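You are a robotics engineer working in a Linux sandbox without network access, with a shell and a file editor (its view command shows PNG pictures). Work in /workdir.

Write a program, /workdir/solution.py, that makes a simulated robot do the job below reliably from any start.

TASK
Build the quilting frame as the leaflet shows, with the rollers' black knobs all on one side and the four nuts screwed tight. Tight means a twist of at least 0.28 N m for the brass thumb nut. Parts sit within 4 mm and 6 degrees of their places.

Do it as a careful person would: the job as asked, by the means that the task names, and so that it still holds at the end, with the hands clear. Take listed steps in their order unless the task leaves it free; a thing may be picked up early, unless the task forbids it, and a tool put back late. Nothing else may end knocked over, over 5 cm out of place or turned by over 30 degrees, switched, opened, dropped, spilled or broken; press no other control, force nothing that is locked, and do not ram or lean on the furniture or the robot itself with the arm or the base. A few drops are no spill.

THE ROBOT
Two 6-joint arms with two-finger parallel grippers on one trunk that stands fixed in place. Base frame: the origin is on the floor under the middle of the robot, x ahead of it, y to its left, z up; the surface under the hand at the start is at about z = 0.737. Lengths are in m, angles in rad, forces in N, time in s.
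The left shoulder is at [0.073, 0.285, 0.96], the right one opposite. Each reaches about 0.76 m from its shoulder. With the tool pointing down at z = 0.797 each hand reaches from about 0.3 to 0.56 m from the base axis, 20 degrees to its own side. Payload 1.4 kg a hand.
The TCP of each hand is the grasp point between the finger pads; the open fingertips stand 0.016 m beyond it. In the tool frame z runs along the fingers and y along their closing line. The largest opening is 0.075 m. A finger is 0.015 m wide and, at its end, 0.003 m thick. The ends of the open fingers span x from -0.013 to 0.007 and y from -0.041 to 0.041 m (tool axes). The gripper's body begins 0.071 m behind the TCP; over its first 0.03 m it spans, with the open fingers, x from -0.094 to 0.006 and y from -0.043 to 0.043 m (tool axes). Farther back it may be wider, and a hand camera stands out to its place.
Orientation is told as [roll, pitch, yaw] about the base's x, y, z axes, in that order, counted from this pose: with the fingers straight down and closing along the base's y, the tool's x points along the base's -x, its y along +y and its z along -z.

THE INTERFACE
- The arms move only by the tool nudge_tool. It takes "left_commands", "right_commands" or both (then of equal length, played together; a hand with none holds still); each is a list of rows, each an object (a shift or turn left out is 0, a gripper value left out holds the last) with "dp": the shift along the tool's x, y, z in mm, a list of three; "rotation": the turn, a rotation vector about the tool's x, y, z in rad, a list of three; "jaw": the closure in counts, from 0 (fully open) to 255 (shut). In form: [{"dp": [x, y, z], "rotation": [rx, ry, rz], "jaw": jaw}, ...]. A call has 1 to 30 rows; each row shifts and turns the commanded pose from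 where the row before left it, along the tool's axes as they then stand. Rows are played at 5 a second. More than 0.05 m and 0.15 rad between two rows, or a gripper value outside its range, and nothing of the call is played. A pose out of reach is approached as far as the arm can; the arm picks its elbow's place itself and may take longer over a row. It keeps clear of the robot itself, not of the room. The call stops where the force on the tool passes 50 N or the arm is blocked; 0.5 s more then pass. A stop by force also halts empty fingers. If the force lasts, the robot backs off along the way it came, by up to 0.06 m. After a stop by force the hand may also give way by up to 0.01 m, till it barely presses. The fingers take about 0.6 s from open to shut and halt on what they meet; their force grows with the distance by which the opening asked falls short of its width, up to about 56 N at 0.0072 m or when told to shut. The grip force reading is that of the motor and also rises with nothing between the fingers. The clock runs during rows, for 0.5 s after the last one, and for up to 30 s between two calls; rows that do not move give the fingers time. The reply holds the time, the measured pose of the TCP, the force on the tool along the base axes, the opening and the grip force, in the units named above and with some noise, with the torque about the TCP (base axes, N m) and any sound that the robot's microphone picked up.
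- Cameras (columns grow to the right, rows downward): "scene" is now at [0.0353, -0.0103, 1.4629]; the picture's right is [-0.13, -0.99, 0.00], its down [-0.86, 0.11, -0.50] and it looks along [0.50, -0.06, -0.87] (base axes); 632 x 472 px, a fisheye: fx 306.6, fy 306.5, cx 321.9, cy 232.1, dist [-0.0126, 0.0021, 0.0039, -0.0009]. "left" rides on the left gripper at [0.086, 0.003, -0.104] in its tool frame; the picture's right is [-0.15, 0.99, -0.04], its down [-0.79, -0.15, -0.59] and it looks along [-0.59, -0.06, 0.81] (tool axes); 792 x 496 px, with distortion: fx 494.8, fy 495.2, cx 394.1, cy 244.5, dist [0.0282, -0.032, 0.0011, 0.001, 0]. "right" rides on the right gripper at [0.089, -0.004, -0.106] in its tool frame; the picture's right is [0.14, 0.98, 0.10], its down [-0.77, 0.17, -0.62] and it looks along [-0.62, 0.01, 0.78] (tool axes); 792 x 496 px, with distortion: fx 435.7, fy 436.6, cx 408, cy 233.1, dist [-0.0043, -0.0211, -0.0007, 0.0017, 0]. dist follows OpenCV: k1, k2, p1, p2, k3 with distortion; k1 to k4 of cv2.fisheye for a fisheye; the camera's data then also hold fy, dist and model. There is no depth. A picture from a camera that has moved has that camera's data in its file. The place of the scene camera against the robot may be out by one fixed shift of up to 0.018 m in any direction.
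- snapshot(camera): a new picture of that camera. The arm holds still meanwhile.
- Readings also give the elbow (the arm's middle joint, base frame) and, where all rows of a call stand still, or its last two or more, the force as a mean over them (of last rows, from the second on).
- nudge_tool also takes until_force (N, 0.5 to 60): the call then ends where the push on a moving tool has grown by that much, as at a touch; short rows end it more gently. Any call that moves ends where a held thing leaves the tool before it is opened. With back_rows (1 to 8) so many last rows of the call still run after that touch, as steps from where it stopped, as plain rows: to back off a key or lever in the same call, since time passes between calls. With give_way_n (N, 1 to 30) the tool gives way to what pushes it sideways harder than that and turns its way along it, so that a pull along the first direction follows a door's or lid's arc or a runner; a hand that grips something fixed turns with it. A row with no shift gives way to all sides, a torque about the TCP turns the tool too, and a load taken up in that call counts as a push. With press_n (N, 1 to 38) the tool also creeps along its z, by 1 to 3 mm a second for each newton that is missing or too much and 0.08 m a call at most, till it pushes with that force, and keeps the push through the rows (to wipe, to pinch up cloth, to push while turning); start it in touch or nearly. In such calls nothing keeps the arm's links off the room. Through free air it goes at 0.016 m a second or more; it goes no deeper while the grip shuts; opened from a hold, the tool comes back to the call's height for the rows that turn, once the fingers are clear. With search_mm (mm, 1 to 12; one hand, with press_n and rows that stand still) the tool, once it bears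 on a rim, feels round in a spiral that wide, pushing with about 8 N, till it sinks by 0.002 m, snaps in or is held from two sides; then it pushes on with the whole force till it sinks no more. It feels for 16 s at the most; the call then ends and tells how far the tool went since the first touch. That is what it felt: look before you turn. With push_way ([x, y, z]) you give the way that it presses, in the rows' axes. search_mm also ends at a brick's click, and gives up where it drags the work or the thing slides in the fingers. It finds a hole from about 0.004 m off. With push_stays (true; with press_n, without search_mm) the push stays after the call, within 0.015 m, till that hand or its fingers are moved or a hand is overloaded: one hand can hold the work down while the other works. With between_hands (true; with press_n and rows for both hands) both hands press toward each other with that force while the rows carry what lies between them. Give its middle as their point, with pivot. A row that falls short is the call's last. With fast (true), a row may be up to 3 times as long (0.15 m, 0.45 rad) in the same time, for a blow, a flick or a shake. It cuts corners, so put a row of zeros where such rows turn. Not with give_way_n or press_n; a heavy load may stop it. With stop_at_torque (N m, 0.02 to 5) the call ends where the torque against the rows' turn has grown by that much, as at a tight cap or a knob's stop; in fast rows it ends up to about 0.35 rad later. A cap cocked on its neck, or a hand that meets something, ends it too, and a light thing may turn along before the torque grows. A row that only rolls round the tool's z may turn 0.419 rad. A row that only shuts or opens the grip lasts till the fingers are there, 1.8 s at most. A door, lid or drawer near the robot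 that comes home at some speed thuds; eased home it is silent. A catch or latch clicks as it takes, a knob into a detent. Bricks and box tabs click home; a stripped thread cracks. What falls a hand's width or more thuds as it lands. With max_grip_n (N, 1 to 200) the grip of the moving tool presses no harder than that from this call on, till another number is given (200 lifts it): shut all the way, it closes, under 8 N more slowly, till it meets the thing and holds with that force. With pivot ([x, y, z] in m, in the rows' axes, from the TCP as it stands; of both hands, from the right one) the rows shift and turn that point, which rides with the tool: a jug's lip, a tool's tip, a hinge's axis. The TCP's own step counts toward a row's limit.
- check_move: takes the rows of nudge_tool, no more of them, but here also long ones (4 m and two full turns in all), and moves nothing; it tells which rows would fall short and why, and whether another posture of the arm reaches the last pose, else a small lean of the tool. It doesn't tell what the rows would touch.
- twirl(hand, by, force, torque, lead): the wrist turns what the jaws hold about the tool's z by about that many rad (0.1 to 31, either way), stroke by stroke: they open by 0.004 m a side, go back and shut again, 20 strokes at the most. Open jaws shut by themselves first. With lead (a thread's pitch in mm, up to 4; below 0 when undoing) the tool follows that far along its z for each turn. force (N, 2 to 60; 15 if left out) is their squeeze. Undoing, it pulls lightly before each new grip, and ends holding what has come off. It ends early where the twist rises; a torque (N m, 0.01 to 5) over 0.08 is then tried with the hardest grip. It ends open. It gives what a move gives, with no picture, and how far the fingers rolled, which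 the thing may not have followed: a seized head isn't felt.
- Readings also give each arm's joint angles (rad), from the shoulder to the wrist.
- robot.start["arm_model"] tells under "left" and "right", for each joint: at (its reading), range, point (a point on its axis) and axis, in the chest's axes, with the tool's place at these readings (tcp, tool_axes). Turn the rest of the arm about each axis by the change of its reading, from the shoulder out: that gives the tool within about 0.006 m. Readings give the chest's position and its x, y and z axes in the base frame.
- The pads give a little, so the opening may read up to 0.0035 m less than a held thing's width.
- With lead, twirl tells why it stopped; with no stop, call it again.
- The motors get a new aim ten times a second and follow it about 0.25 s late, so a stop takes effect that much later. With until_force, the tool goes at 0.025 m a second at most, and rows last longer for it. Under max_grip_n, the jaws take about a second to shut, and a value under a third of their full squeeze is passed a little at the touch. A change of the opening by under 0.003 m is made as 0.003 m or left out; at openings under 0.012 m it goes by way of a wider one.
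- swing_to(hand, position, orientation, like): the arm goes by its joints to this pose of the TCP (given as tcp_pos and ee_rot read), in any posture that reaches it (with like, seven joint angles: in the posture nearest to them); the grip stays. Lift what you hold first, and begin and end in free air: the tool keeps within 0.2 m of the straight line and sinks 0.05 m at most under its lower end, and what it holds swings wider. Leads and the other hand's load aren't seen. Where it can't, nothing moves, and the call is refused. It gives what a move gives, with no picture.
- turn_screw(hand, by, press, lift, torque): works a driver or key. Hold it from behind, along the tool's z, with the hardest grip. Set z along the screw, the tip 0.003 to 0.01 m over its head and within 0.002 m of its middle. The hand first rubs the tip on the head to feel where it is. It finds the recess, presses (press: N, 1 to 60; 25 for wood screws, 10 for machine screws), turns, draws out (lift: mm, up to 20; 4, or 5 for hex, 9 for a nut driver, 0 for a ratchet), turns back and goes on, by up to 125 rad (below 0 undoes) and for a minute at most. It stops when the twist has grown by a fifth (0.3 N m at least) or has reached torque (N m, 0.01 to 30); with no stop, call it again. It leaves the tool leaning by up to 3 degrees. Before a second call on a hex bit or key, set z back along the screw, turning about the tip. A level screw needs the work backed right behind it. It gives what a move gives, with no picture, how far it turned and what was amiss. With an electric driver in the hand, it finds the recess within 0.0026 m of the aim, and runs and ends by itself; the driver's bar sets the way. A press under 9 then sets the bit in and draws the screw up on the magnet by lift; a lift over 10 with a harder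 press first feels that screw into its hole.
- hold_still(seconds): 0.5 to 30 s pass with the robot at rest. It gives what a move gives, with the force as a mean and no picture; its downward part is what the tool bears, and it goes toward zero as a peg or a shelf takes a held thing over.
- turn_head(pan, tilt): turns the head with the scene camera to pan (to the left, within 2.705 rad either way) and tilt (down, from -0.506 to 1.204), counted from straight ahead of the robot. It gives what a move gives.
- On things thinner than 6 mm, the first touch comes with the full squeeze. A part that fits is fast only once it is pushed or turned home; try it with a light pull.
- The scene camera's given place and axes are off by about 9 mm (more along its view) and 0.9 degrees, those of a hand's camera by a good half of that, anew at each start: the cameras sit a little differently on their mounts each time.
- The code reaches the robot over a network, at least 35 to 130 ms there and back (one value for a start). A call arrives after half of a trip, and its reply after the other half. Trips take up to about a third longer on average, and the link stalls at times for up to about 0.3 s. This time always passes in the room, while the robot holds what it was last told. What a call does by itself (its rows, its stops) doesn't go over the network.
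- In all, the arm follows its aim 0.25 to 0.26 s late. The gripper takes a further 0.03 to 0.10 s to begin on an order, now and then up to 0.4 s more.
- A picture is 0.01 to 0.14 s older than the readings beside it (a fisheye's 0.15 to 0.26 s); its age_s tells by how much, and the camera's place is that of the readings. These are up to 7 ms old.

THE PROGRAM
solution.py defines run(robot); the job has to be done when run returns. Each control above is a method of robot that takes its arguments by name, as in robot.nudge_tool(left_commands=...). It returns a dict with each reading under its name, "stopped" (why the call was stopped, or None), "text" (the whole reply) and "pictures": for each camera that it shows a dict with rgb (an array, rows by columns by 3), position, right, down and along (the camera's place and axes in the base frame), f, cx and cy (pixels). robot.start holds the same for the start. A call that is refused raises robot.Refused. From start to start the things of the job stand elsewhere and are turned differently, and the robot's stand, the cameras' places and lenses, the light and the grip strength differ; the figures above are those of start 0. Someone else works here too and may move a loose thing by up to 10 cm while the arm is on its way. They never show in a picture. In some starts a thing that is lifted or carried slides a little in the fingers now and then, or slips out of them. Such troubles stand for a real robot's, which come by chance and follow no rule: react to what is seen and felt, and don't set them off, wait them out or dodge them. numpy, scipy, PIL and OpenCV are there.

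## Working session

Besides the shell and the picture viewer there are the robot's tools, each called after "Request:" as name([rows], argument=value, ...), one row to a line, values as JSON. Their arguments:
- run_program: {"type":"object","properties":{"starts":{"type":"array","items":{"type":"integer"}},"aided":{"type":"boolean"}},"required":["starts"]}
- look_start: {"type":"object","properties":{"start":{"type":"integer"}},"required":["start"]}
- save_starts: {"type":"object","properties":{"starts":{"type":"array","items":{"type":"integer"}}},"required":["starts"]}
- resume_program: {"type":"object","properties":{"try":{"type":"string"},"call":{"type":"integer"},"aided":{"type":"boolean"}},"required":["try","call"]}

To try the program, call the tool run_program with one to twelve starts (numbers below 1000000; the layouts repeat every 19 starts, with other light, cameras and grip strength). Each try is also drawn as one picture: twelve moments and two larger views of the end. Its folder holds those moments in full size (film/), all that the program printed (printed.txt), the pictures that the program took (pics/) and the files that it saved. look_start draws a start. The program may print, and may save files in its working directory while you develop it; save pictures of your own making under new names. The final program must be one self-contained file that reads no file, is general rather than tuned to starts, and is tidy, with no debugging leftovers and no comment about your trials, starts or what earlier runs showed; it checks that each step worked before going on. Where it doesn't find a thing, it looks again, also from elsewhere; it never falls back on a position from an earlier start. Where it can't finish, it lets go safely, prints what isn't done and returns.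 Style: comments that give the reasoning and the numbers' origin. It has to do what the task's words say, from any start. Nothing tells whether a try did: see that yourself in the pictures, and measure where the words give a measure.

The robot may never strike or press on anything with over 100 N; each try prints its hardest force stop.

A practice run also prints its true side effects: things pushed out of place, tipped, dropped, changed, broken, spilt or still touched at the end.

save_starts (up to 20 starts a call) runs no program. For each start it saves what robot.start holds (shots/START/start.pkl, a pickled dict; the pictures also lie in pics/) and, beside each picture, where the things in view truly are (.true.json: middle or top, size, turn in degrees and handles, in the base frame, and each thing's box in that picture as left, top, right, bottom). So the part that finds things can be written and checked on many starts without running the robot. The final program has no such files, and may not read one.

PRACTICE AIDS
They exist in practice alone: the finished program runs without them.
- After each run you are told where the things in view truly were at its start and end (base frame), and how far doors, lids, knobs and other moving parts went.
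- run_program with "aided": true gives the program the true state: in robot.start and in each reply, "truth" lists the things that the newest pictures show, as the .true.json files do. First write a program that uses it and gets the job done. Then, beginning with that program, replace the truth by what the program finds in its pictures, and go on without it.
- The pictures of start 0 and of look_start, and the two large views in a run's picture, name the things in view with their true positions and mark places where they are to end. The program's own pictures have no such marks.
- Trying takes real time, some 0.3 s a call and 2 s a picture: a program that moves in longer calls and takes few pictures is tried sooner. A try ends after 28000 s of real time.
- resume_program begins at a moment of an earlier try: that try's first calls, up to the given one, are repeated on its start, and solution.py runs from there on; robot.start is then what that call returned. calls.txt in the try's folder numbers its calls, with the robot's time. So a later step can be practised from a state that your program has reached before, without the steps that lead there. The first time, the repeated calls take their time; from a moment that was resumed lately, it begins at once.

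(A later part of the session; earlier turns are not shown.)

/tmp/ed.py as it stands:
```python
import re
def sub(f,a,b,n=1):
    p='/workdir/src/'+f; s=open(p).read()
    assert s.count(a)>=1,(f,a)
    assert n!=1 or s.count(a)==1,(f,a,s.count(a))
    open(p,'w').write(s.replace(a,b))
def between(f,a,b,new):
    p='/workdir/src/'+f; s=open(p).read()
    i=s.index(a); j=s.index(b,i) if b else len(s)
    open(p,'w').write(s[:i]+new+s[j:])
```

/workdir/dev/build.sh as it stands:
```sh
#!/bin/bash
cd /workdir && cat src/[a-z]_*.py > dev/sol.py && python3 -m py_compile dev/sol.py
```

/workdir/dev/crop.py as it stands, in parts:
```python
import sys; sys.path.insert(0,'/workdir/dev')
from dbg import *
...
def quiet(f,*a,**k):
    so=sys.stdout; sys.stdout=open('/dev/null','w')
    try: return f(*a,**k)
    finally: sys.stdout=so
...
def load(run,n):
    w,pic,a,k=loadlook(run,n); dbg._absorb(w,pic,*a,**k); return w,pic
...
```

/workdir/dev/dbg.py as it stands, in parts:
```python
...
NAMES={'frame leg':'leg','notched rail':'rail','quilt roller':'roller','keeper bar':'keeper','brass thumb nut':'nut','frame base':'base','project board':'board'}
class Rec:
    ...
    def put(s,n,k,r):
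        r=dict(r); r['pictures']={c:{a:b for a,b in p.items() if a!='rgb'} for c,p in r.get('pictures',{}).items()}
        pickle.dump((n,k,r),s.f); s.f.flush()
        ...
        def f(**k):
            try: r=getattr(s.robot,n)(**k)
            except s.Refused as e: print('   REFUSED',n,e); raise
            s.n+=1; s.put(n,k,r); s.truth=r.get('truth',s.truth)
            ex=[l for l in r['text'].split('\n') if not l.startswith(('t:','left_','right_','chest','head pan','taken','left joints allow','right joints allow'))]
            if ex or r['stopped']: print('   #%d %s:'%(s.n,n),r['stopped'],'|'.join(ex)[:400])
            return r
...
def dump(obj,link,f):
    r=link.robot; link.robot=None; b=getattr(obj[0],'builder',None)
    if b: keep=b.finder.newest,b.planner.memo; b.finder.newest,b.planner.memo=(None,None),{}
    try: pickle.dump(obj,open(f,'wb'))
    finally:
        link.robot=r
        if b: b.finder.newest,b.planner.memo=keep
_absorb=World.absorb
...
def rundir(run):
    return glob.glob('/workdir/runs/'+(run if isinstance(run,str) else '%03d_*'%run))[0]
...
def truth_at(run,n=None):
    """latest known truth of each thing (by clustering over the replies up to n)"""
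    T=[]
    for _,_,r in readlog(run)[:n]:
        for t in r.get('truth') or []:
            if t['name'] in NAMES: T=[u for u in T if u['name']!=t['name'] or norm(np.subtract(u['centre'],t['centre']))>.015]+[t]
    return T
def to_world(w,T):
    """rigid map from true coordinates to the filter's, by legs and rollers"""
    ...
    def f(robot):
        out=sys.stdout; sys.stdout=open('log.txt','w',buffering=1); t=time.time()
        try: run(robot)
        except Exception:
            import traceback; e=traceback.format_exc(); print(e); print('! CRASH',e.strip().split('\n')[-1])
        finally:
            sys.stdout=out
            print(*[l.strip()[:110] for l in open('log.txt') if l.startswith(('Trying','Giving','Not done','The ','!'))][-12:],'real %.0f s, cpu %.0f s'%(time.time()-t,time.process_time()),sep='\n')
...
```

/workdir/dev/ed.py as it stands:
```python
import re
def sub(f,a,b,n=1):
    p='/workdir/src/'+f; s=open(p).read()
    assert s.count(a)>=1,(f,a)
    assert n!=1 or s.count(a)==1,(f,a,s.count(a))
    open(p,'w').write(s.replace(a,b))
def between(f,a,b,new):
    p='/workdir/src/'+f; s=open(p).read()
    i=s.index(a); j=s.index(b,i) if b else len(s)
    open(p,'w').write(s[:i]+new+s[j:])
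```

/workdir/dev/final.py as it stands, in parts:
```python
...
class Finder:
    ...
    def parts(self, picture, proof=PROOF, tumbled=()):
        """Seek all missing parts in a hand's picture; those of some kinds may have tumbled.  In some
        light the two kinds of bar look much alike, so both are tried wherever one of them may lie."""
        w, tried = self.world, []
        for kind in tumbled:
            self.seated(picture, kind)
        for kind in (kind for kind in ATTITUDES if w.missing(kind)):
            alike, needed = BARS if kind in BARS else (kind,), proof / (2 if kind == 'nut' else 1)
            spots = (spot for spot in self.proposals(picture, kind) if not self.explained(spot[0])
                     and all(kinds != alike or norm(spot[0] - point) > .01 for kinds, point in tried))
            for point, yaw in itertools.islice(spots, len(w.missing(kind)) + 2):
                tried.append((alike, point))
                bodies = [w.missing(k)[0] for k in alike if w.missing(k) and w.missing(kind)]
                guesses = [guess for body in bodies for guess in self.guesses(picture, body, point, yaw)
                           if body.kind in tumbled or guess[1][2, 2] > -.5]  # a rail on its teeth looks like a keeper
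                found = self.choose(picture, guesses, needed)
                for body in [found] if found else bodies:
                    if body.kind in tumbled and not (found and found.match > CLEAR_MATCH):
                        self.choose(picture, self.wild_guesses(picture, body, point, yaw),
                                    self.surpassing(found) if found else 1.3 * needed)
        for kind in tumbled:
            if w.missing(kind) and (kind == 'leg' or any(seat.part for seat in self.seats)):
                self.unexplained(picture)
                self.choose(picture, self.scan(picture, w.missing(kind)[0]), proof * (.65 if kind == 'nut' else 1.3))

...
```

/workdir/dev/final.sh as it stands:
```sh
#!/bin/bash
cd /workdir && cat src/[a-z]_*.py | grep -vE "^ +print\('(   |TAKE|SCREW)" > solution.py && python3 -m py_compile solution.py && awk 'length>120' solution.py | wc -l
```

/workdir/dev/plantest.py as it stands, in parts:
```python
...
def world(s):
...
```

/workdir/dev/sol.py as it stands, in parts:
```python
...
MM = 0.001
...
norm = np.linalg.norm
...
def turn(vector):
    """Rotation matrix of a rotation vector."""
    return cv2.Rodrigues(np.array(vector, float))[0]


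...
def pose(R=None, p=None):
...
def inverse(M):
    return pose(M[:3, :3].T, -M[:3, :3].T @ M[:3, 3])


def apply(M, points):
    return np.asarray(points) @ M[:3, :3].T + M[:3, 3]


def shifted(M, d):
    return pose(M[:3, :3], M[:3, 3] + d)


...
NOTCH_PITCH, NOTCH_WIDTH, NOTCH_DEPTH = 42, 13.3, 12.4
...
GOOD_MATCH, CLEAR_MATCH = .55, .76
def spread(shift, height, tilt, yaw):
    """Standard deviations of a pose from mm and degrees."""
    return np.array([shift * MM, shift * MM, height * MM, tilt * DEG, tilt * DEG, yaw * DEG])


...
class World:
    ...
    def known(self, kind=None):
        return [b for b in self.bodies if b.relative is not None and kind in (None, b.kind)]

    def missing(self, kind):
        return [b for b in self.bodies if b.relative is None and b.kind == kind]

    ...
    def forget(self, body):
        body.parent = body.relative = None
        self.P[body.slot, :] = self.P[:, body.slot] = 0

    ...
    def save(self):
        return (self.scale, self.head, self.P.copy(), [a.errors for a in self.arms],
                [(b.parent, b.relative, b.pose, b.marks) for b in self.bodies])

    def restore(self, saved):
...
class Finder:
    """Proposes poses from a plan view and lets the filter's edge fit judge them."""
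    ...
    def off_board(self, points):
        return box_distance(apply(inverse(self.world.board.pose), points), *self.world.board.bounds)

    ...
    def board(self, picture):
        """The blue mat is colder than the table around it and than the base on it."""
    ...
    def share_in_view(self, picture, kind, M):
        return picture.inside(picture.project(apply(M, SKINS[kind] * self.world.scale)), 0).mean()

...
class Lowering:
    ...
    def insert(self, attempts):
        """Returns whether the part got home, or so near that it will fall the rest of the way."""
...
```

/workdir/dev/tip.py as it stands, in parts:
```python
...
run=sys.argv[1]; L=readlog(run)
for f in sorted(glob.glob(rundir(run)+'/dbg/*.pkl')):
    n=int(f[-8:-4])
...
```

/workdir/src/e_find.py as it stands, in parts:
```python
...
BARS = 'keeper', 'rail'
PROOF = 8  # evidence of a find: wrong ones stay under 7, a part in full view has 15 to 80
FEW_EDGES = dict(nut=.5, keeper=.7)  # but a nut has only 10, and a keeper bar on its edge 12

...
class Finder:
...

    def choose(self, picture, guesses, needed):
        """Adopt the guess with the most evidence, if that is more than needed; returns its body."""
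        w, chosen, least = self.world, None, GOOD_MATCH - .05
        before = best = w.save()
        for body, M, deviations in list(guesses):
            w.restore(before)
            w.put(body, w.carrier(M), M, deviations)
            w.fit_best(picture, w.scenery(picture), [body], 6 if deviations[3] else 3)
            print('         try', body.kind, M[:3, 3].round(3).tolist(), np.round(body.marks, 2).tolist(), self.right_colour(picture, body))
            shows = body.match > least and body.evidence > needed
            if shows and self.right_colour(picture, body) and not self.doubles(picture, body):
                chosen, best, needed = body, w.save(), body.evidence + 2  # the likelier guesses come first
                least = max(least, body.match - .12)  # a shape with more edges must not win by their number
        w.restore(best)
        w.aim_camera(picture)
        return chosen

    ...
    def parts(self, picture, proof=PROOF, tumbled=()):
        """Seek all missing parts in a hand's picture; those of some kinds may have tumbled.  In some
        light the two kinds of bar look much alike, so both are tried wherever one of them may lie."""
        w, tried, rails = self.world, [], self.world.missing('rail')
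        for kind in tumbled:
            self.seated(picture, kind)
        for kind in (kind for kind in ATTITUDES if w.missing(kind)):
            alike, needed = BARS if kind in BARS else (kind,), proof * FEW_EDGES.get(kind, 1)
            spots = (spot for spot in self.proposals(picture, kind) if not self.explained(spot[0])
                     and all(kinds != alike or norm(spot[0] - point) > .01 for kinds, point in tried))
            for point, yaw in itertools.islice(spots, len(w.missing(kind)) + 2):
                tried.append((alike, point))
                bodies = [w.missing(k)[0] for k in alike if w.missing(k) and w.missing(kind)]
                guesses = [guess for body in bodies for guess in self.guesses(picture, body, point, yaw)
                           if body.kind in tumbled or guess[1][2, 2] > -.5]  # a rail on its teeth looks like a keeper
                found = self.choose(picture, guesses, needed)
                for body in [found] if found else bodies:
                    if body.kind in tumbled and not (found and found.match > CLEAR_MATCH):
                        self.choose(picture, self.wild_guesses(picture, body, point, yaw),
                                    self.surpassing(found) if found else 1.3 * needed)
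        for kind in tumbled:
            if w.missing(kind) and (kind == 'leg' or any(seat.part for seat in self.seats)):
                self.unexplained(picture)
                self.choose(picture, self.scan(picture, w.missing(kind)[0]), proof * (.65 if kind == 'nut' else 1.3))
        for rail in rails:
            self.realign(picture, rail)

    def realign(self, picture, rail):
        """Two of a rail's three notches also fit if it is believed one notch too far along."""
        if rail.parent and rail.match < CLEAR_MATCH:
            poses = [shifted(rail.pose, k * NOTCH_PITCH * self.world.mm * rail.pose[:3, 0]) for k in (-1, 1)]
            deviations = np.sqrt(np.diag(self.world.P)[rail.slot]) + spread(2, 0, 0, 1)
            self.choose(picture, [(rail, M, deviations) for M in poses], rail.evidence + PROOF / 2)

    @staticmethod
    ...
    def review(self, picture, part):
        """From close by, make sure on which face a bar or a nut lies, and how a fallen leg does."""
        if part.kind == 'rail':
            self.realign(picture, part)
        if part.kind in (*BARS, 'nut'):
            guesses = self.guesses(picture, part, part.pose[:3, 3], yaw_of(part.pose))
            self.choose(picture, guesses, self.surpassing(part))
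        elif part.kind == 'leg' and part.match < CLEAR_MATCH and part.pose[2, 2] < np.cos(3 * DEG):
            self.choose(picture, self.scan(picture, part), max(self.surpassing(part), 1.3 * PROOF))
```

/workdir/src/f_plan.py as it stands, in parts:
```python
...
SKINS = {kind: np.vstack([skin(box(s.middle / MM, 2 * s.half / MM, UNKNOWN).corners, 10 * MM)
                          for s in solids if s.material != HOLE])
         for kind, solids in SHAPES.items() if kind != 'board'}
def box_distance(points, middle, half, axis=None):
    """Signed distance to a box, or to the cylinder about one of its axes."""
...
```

```bash
cd /workdir && grep -n "def box_distance" -A6 src/f_plan.py && cat > dev/cands.py <<'EOF'
"""cands K N: candidates of the finder, true and false, over the logged surveys"""
import sys; sys.path.insert(0,'/workdir/dev')
from crop import *
K,N=map(int,sys.argv[1:3]); R=[]; ctx={}
rc=Finder.right_colour
def hook(F,pic,b):
    ok=rc(F,pic,b); w=F.world
    if b.match>.5 and b.evidence>1.5 and (not R or R[-1]['marks']!=b.marks):
        M=inverse(w.board.pose)@b.pose; T=[t for k,t in ctx['true'] if k==b.kind]
        t=min(T,key=lambda t:norm((t-M)[:3,3]))
        core=apply(b.pose,(.5*SKINS[b.kind]+.5*b.bounds[0])*w.scale)
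        ins=max((box_distance(apply(inverse(o.pose),core)/w.scale,*o.bounds)<=0).mean() for o in w.known()[1:] if o is not b)
        R.append(dict(run=ctx['run'],n=ctx['n'],kind=b.kind,marks=b.marks,ok=bool(ok),err=norm((t-M)[:3,3]),face=abs(t[2,2]-M[2,2]) if b.kind!='rail' else norm((t-M)[:3,2]),off=F.off_board([b.pose[:3,3]])[0],inside=ins,p=M[:3,3],mode=ctx['mode']))
    return ok
runs=[os.path.basename(d) for d in sorted(glob.glob('/workdir/runs/0*')) if 39<=int(os.path.basename(d)[:3])<=41]
for run in runs[K::N]:
    Finder.right_colour=rc
    ns=[int(f[-8:-4]) for f in sorted(glob.glob(rundir(run)+'/dbg/*.pkl'))]
    W,pic=load(run,ns[-1]); quiet(W.builder.finder.parts,pic); T=truth_at(run); G=to_world(W,T)
    good={i:(b.relative,inverse(W.board.pose)@b.pose) for i,b in enumerate(W.bodies) if b.parent is W.board and b.kind in ('rail','keeper','nut','roller') and min(norm(apply(G,t['centre'])-b.pose[:3,3]) for t in T if NAMES[t['name']]==b.kind)<.009}
    ctx['true']=[(W.bodies[i].kind,g[1]) for i,g in good.items()]
    for t in T:
        k=NAMES[t['name']]; p=apply(inverse(W.board.pose)@G,t['centre'])
        if k in ('rail','keeper','nut') and min([norm(M[:3,3]-p) for kk,M in ctx['true'] if kk==k]+[9])>.009: ctx['true'].append((k,pose(turn(EX*t['tilt']*DEG),p)))
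    Finder.right_colour=hook; ctx['run']=run
    for n in ns[:11]:
        w,pic=load(run,n)
        if not pic.arm: continue
        F=w.builder.finder; ctx['n']=n
        for i,b in enumerate(w.bodies):
            if i in good: w.put(b,w.board,w.on(w.board,good[i][0]),spread(1,.3,0,.5))
            elif b.kind in ('rail','keeper','nut'): w.forget(b)
        dbg._absorb(w,pic); s=w.save()
        for kind in ('keeper','rail','nut'):
            for mode in ('false','true'):
                w.restore(s); F.newest=(None,None)
                bs=sorted(w.known(kind),key=lambda b:F.share_in_view(pic,kind,b.pose))
                if mode=='true' and F.share_in_view(pic,kind,bs[-1].pose)<.9: continue
                w.forget(bs[0 if mode=='false' else -1])
                quiet(F.parts,pic,PROOF,[kind] if mode=='false' else [])
    pickle.dump(R,open('/tmp/cands%d.pkl'%K,'wb'))
EOF
(timeout 2400 python3 dev/cands.py 0 2 > /tmp/c0.txt 2>&1 & timeout 2400 python3 dev/cands.py 1 2 > /tmp/c1.txt 2>&1; wait); tail -5 /tmp/c0.txt /tmp/c1.txt
```

```text
37:def box_distance(points, middle, half, axis=None):
38-    """Signed distance to a box, or to the cylinder about one of its axes."""
39-    d = abs(points - middle)
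40-    if axis is None:
41-        d = d - half
42-    else:
43-        d = np.c_[d[:, axis] - half[axis], np.hypot(d[:, axis - 1], d[:, axis - 2]) - half[axis - 1]]tail: option used in invalid context -- 5
```

```bash
cd /workdir && cat /tmp/c0.txt /tmp/c1.txt | tail -n 8; cat > /tmp/d.py <<'EOF'
import pickle,numpy as np
np.set_printoptions(precision=2,suppress=True,linewidth=170)
R=sum((pickle.load(open('/tmp/cands%d.pkl'%k,'rb')) for k in (0,1)),[])
print(len({r['run'] for r in R}),'runs')
for k in ('keeper','rail','nut'):
    t={}
    for r in R:
        if r['kind']==k and r['err']<.005 and r['face']<.3:
            key=(r['run'],r['n'],round(r['p'][1]/.03)); 
            if key not in t or r['marks'][2]>t[key]['marks'][2]: t[key]=r
    t=list(t.values()); m=np.array([r['marks'] for r in t])
    print(k,'true',len(t),'colour ok',sum(r['ok'] for r in t),'match',np.percentile(m[:,0],[0,2,10,50]),'seen',np.percentile(m[:,1],[0,2,10,50]),'ev',np.percentile(m[:,2],[0,2,10,50]),'inside',max(r['inside'] for r in t))
    f={}
    for r in R:
        if r['kind']==k and r['err']>.012 and r['ok'] and r['marks'][2]>3:
            key=(r['run'],r['n'],round(r['p'][1]/.1))
            if key not in f or r['marks'][2]>f[key]['marks'][2]: f[key]=r
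    for r in sorted(f.values(),key=lambda r:-r['marks'][2])[:16]: print('   ',r['run'][-3:],r['n'],np.array(r['marks']),'err %.3f off %.2f inside %.2f'%(r['err'],r['off'],r['inside']),r['p'],r['mode'])
EOF
python3 /tmp/d.py
```

```text
    found = self.choose(picture, guesses, needed)
  File "/workdir/dev/sol.py", line 1473, in choose
    print('         try', body.kind, M[:3, 3].round(3).tolist(), np.round(body.marks, 2).tolist(), self.right_colour(picture, body))
                                                                                                   ~~~~~~~~~~~~~~~~~^^^^^^^^^^^^^^^
  File "/workdir/dev/cands.py", line 13, in hook
    R.append(dict(run=ctx['run'],n=ctx['n'],kind=b.kind,marks=b.marks,ok=bool(ok),err=norm((t-M)[:3,3]),face=abs(t[2,2]-M[2,2]) if b.kind!='rail' else norm((t-M)[:3,2]),off=F.off_board([b.pose[:3,3]])[0],inside=ins,p=M[:3,3],mode=ctx['mode']))
                                                                                                                                                                                                                                      ~~~^^^^^^^^
KeyError: 'mode'Traceback (most recent call last):
  File "/tmp/d.py", line 3, in <module>
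    R=sum((pickle.load(open('/tmp/cands%d.pkl'%k,'rb')) for k in (0,1)),[])
  File "/tmp/d.py", line 3, in <genexpr>
    R=sum((pickle.load(open('/tmp/cands%d.pkl'%k,'rb')) for k in (0,1)),[])
                       ~~~~^^^^^^^^^^^^^^^^^^^^^^^^^^^
FileNotFoundError: [Errno 2] No such file or directory: '/tmp/cands0.pkl'
```

```bash
cd /workdir && sed -i "s/w.restore(s); F.newest=(None,None)/w.restore(s); F.newest=(None,None); ctx['mode']=mode/" dev/cands.py && (timeout 2400 python3 dev/cands.py 0 2 > /tmp/c0.txt 2>&1 & timeout 2400 python3 dev/cands.py 1 2 > /tmp/c1.txt 2>&1; wait); cat /tmp/c0.txt /tmp/c1.txt | tail -n 4 | cut -c1-200; python3 /tmp/d.py
```

```text
Still running in the background as job /tmp/bash_jobs.1000/abdf012456ea (pid 7992).
```

```bash
cd /workdir; ls /tmp/bash_jobs.1000/abdf012456ea; pgrep -af cands | head -3; cat /tmp/c0.txt /tmp/c1.txt | tail -n 4 | cut -c1-200; python3 /tmp/d.py
```

```text
pid
stderr
stdout
waiter
7996 timeout 2400 python3 dev/cands.py 0 2
7997 timeout 2400 python3 dev/cands.py 1 2
31 runs
keeper true 202 colour ok 202 match [0.73 0.76 0.84 0.88] seen [12.85 38.5  51.8  93.87] ev [ 5.56  6.55 12.9  19.78] inside 0.0
    337 27 [ 0.85 52.15 13.79] err 0.044 off 0.00 inside 0.00 [ 0.11 -0.23  0.03] false
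    340 12 [ 0.84 51.4  12.45] err 0.037 off 0.00 inside 0.00 [ 0.02 -0.26  0.03] false
    334 14 [ 0.82 35.85 10.34] err 0.061 off -0.02 inside 0.00 [ 0.02 -0.34  0.01] true
    361 34 [ 0.78 18.1  10.02] err 0.153 off -0.01 inside 1.00 [ 0.03 -0.14  0.01] false
    342 30 [ 0.76 39.5   9.93] err 0.023 off -0.01 inside 0.00 [ 0.07 -0.3   0.  ] false
    369 19 [ 0.74 25.7   8.05] err 0.121 off -0.01 inside 0.78 [ 0.03 -0.15  0.01] false
    369 19 [ 0.69 49.47  8.03] err 0.117 off 0.00 inside 0.04 [ 0.02 -0.15  0.02] false
    328 27 [ 0.86 15.9   6.58] err 0.024 off -0.01 inside 0.00 [ 0.02 -0.27  0.01] false
    328 25 [ 0.58 28.97  6.38] err 0.013 off -0.01 inside 0.00 [ 0.02 -0.32  0.01] true
    366 25 [ 0.7  25.69  5.12] err 0.014 off -0.01 inside 0.00 [ 0.01 -0.27  0.01] false
    332 10 [ 0.77 46.5   3.56] err 0.017 off -0.01 inside 0.00 [ 0.08 -0.41 -0.  ] false
rail true 193 colour ok 191 match [0.67 0.72 0.77 0.87] seen [ 23.55  36.85  54.73 151.05] ev [ 7.68 17.72 32.27 50.48] inside 0.0
    328 27 [ 0.71 63.65 56.76] err 0.015 off 0.04 inside 0.34 [-0.2   0.08  0.01] false
    351 6 [ 0.8  87.25 42.41] err 0.017 off -0.01 inside 0.00 [-0.13  0.21  0.02] true
    365 16 [ 0.72 48.1  26.58] err 0.013 off -0.01 inside 0.00 [ 0.15 -0.03  0.01] false
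    347 32 [ 0.85 75.8  26.15] err 0.014 off -0.01 inside 0.00 [-0.07 -0.18  0.02] false
    377 8 [ 0.6  44.6  26.06] err 0.013 off 0.01 inside 0.00 [-0.17 -0.03  0.  ] true
    325 27 [ 0.79 27.45 25.21] err 0.045 off 0.01 inside 0.00 [ 0.17 -0.2  -0.  ] false
    336 27 [ 0.66 58.65 23.98] err 0.017 off -0.01 inside 0.00 [-0.15 -0.24  0.  ] false
    333 14 [ 0.66 29.8  22.39] err 0.053 off 0.02 inside 0.00 [ 0.18 -0.37 -0.01] true
    333 8 [ 0.63 18.83 22.22] err 0.043 off -0.01 inside 0.00 [ 0.15 -0.28 -0.  ] false
    351 19 [ 0.66 34.25 21.93] err 0.243 off 0.06 inside 0.00 [ 0.22 -0.09  0.05] false
    342 28 [ 0.78 28.94 21.  ] err 0.058 off -0.00 inside 0.00 [ 0.16 -0.4   0.01] false
    328 27 [ 0.5  58.65 20.98] err 0.041 off 0.02 inside 0.00 [-0.18  0.03 -0.  ] true
    346 10 [ 0.53 39.85 20.52] err 0.040 off 0.00 inside 0.00 [ 0.16 -0.08  0.  ] true
    343 6 [ 0.66 78.7  16.43] err 0.024 off -0.00 inside 0.00 [-0.07  0.2   0.02] false
    333 14 [ 0.66 28.3  16.27] err 0.031 off 0.01 inside 0.00 [ 0.17 -0.35 -0.  ] true
    362 6 [ 0.52 34.15 15.63] err 0.038 off 0.02 inside 0.00 [ 0.18 -0.38  0.  ] false
nut true 255 colour ok 255 match [0.7  0.77 0.81 0.86] seen [10.6  32.62 48.1  50.1 ] ev [ 2.31  5.01  7.66 10.12] inside 0.0
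    351 8 [ 0.65 18.15  5.26] err 0.013 off -0.01 inside 0.00 [-0.12  0.08  0.01] false
    325 21 [ 0.66 17.6   5.15] err 0.013 off -0.01 inside 0.00 [-0.12  0.07  0.01] false
    328 21 [ 0.63 16.45  3.52] err 0.014 off -0.01 inside 0.00 [-0.11  0.12  0.01] false
```

```bash
cd /workdir && kill -- -$(cat /tmp/bash_jobs.1000/abdf012456ea/pid) 2>/dev/null; cat > /tmp/e.py <<'EOF'
import sys; sys.path.insert(0,'/workdir/dev')
from ed import *
sub('e_find.py','''        w, tried, rails = self.world, [], self.world.missing('rail')
''','''        w, tried = self.world, []
        bars = {bar: bar.pose for kind in BARS for bar in w.missing(kind)}
''')
sub('e_find.py','''        for rail in rails:
            self.realign(picture, rail)

    def realign(self, picture, rail):
        """Two of a rail's three notches also fit if it is believed one notch too far along."""
        if rail.parent and rail.match < CLEAR_MATCH:
            poses = [shifted(rail.pose, k * NOTCH_PITCH * self.world.mm * rail.pose[:3, 0]) for k in (-1, 1)]
            deviations = np.sqrt(np.diag(self.world.P)[rail.slot]) + spread(2, 0, 0, 1)
            self.choose(picture, [(rail, M, deviations) for M in poses], rail.evidence + PROOF / 2)
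''','''        for bar, last_seen in bars.items():
            self.realign(picture, bar)
            # A true bar nearly always matches by over 0.72, the leaflet's foot or the base's side by
            # up to 0.69.  So a find like that only counts when the search has lowered its demands.
            if bar.parent and bar.match < .7 and proof >= PROOF:
                w.forget(bar)
                bar.pose = last_seen

    def realign(self, picture, part):
        """Two of a rail's three notches also fit if it is believed one notch too far along."""
        if part.kind == 'rail' and part.parent and part.match < CLEAR_MATCH + .05:
            poses = [shifted(part.pose, k * NOTCH_PITCH * self.world.mm * part.pose[:3, 0]) for k in (-1, 1)]
            deviations = np.sqrt(abs(np.diag(self.world.P)[part.slot])) + spread(2, 0, 0, 1)
            self.choose(picture, [(part, M, deviations) for M in poses], max(part.evidence + PROOF / 2, PROOF))
''')
sub('e_find.py','''        if part.kind == 'rail':
            self.realign(picture, part)
        if part.kind in''','''        self.realign(picture, part)
        if part.kind in''')
sub('e_find.py','keeper=.7)','keeper=.65)')
sub('e_find.py','''    def choose(self, picture, guesses, needed):''','''    def buried(self, body):
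        """Whether a body's middle would lie within the base, where no part can be."""
        base, middle = self.world.base, apply(body.pose, [body.bounds[0] * body.scale])
        return box_distance(apply(inverse(base.pose), middle) / base.scale, *base.bounds)[0] < MM

    def choose(self, picture, guesses, needed):''')
sub('e_find.py','''            shows = body.match > least and body.evidence > needed
''','''            shows = body.match > least and body.evidence > needed and not self.buried(body)
''')
EOF
python3 /tmp/e.py && dev/build.sh && cat > /tmp/a.py <<'EOF'
import sys; sys.path.insert(0,'/workdir/dev')
from crop import *
for run,n in (('041_start369',19),('041_start370',21),('040_start347',39),('038_start322',21),('039_start332',45)):
    w,pic=load(run,n); F=w.builder.finder; m=w.missing('rail')+w.missing('keeper'); quiet(F.parts,pic); T=truth_at(run); G=to_world(w,T)
    print(run,[(b.kind,round(b.match,2),round(1000*min(norm(apply(G,t['centre'])-b.pose[:3,3]) for t in T if NAMES[t['name']]==b.kind))) for b in m if b.parent])
EOF
python3 /tmp/a.py | sed 's/np.float64//g'; dev/final.sh; cp solution.py dev/final_v2.py; head -12 dev/mock.py
```

```text
041_start369 [('rail', (0.79), 1), ('keeper', (0.87), 1)]
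041_start370 []
040_start347 [('rail', (0.82), 1)]
038_start322 [('keeper', (0.87), 1)]
039_start332 [('keeper', (0.75), 1)]
0
"""A crude offline stand-in for the robot, to catch errors in the program's logic."""
import sys; sys.path.insert(0,'/workdir/dev')
from dbg import *
import dbg, plantest
RGB={MAT:(70,92,120),TABLE:(190,185,180),DARK:(104,92,80),LIGHT:(165,152,125),BRASS:(150,135,70),STEEL:(170,190,215),CLOTH:(175,195,200),BLACK:(45,50,60),HOLE:(30,28,25),FINGER:(48,55,60),UNKNOWN:(80,80,90)}
RGB=np.array([RGB[i] for i in range(11)],float)
class Mock:
    class Refused(Exception): pass
    def __init__(s,n,drop=()):
        s.w,T,st=plantest.world(n); w=s.w; s.start=st; s.cams=st['pictures']; s.t=0; s.drop=list(drop); s.lifts=0
        for k in ('rail','keeper'):
            for b,t in zip(w.known(k),[t for t in T if NAMES[t['name']]==k]):
```

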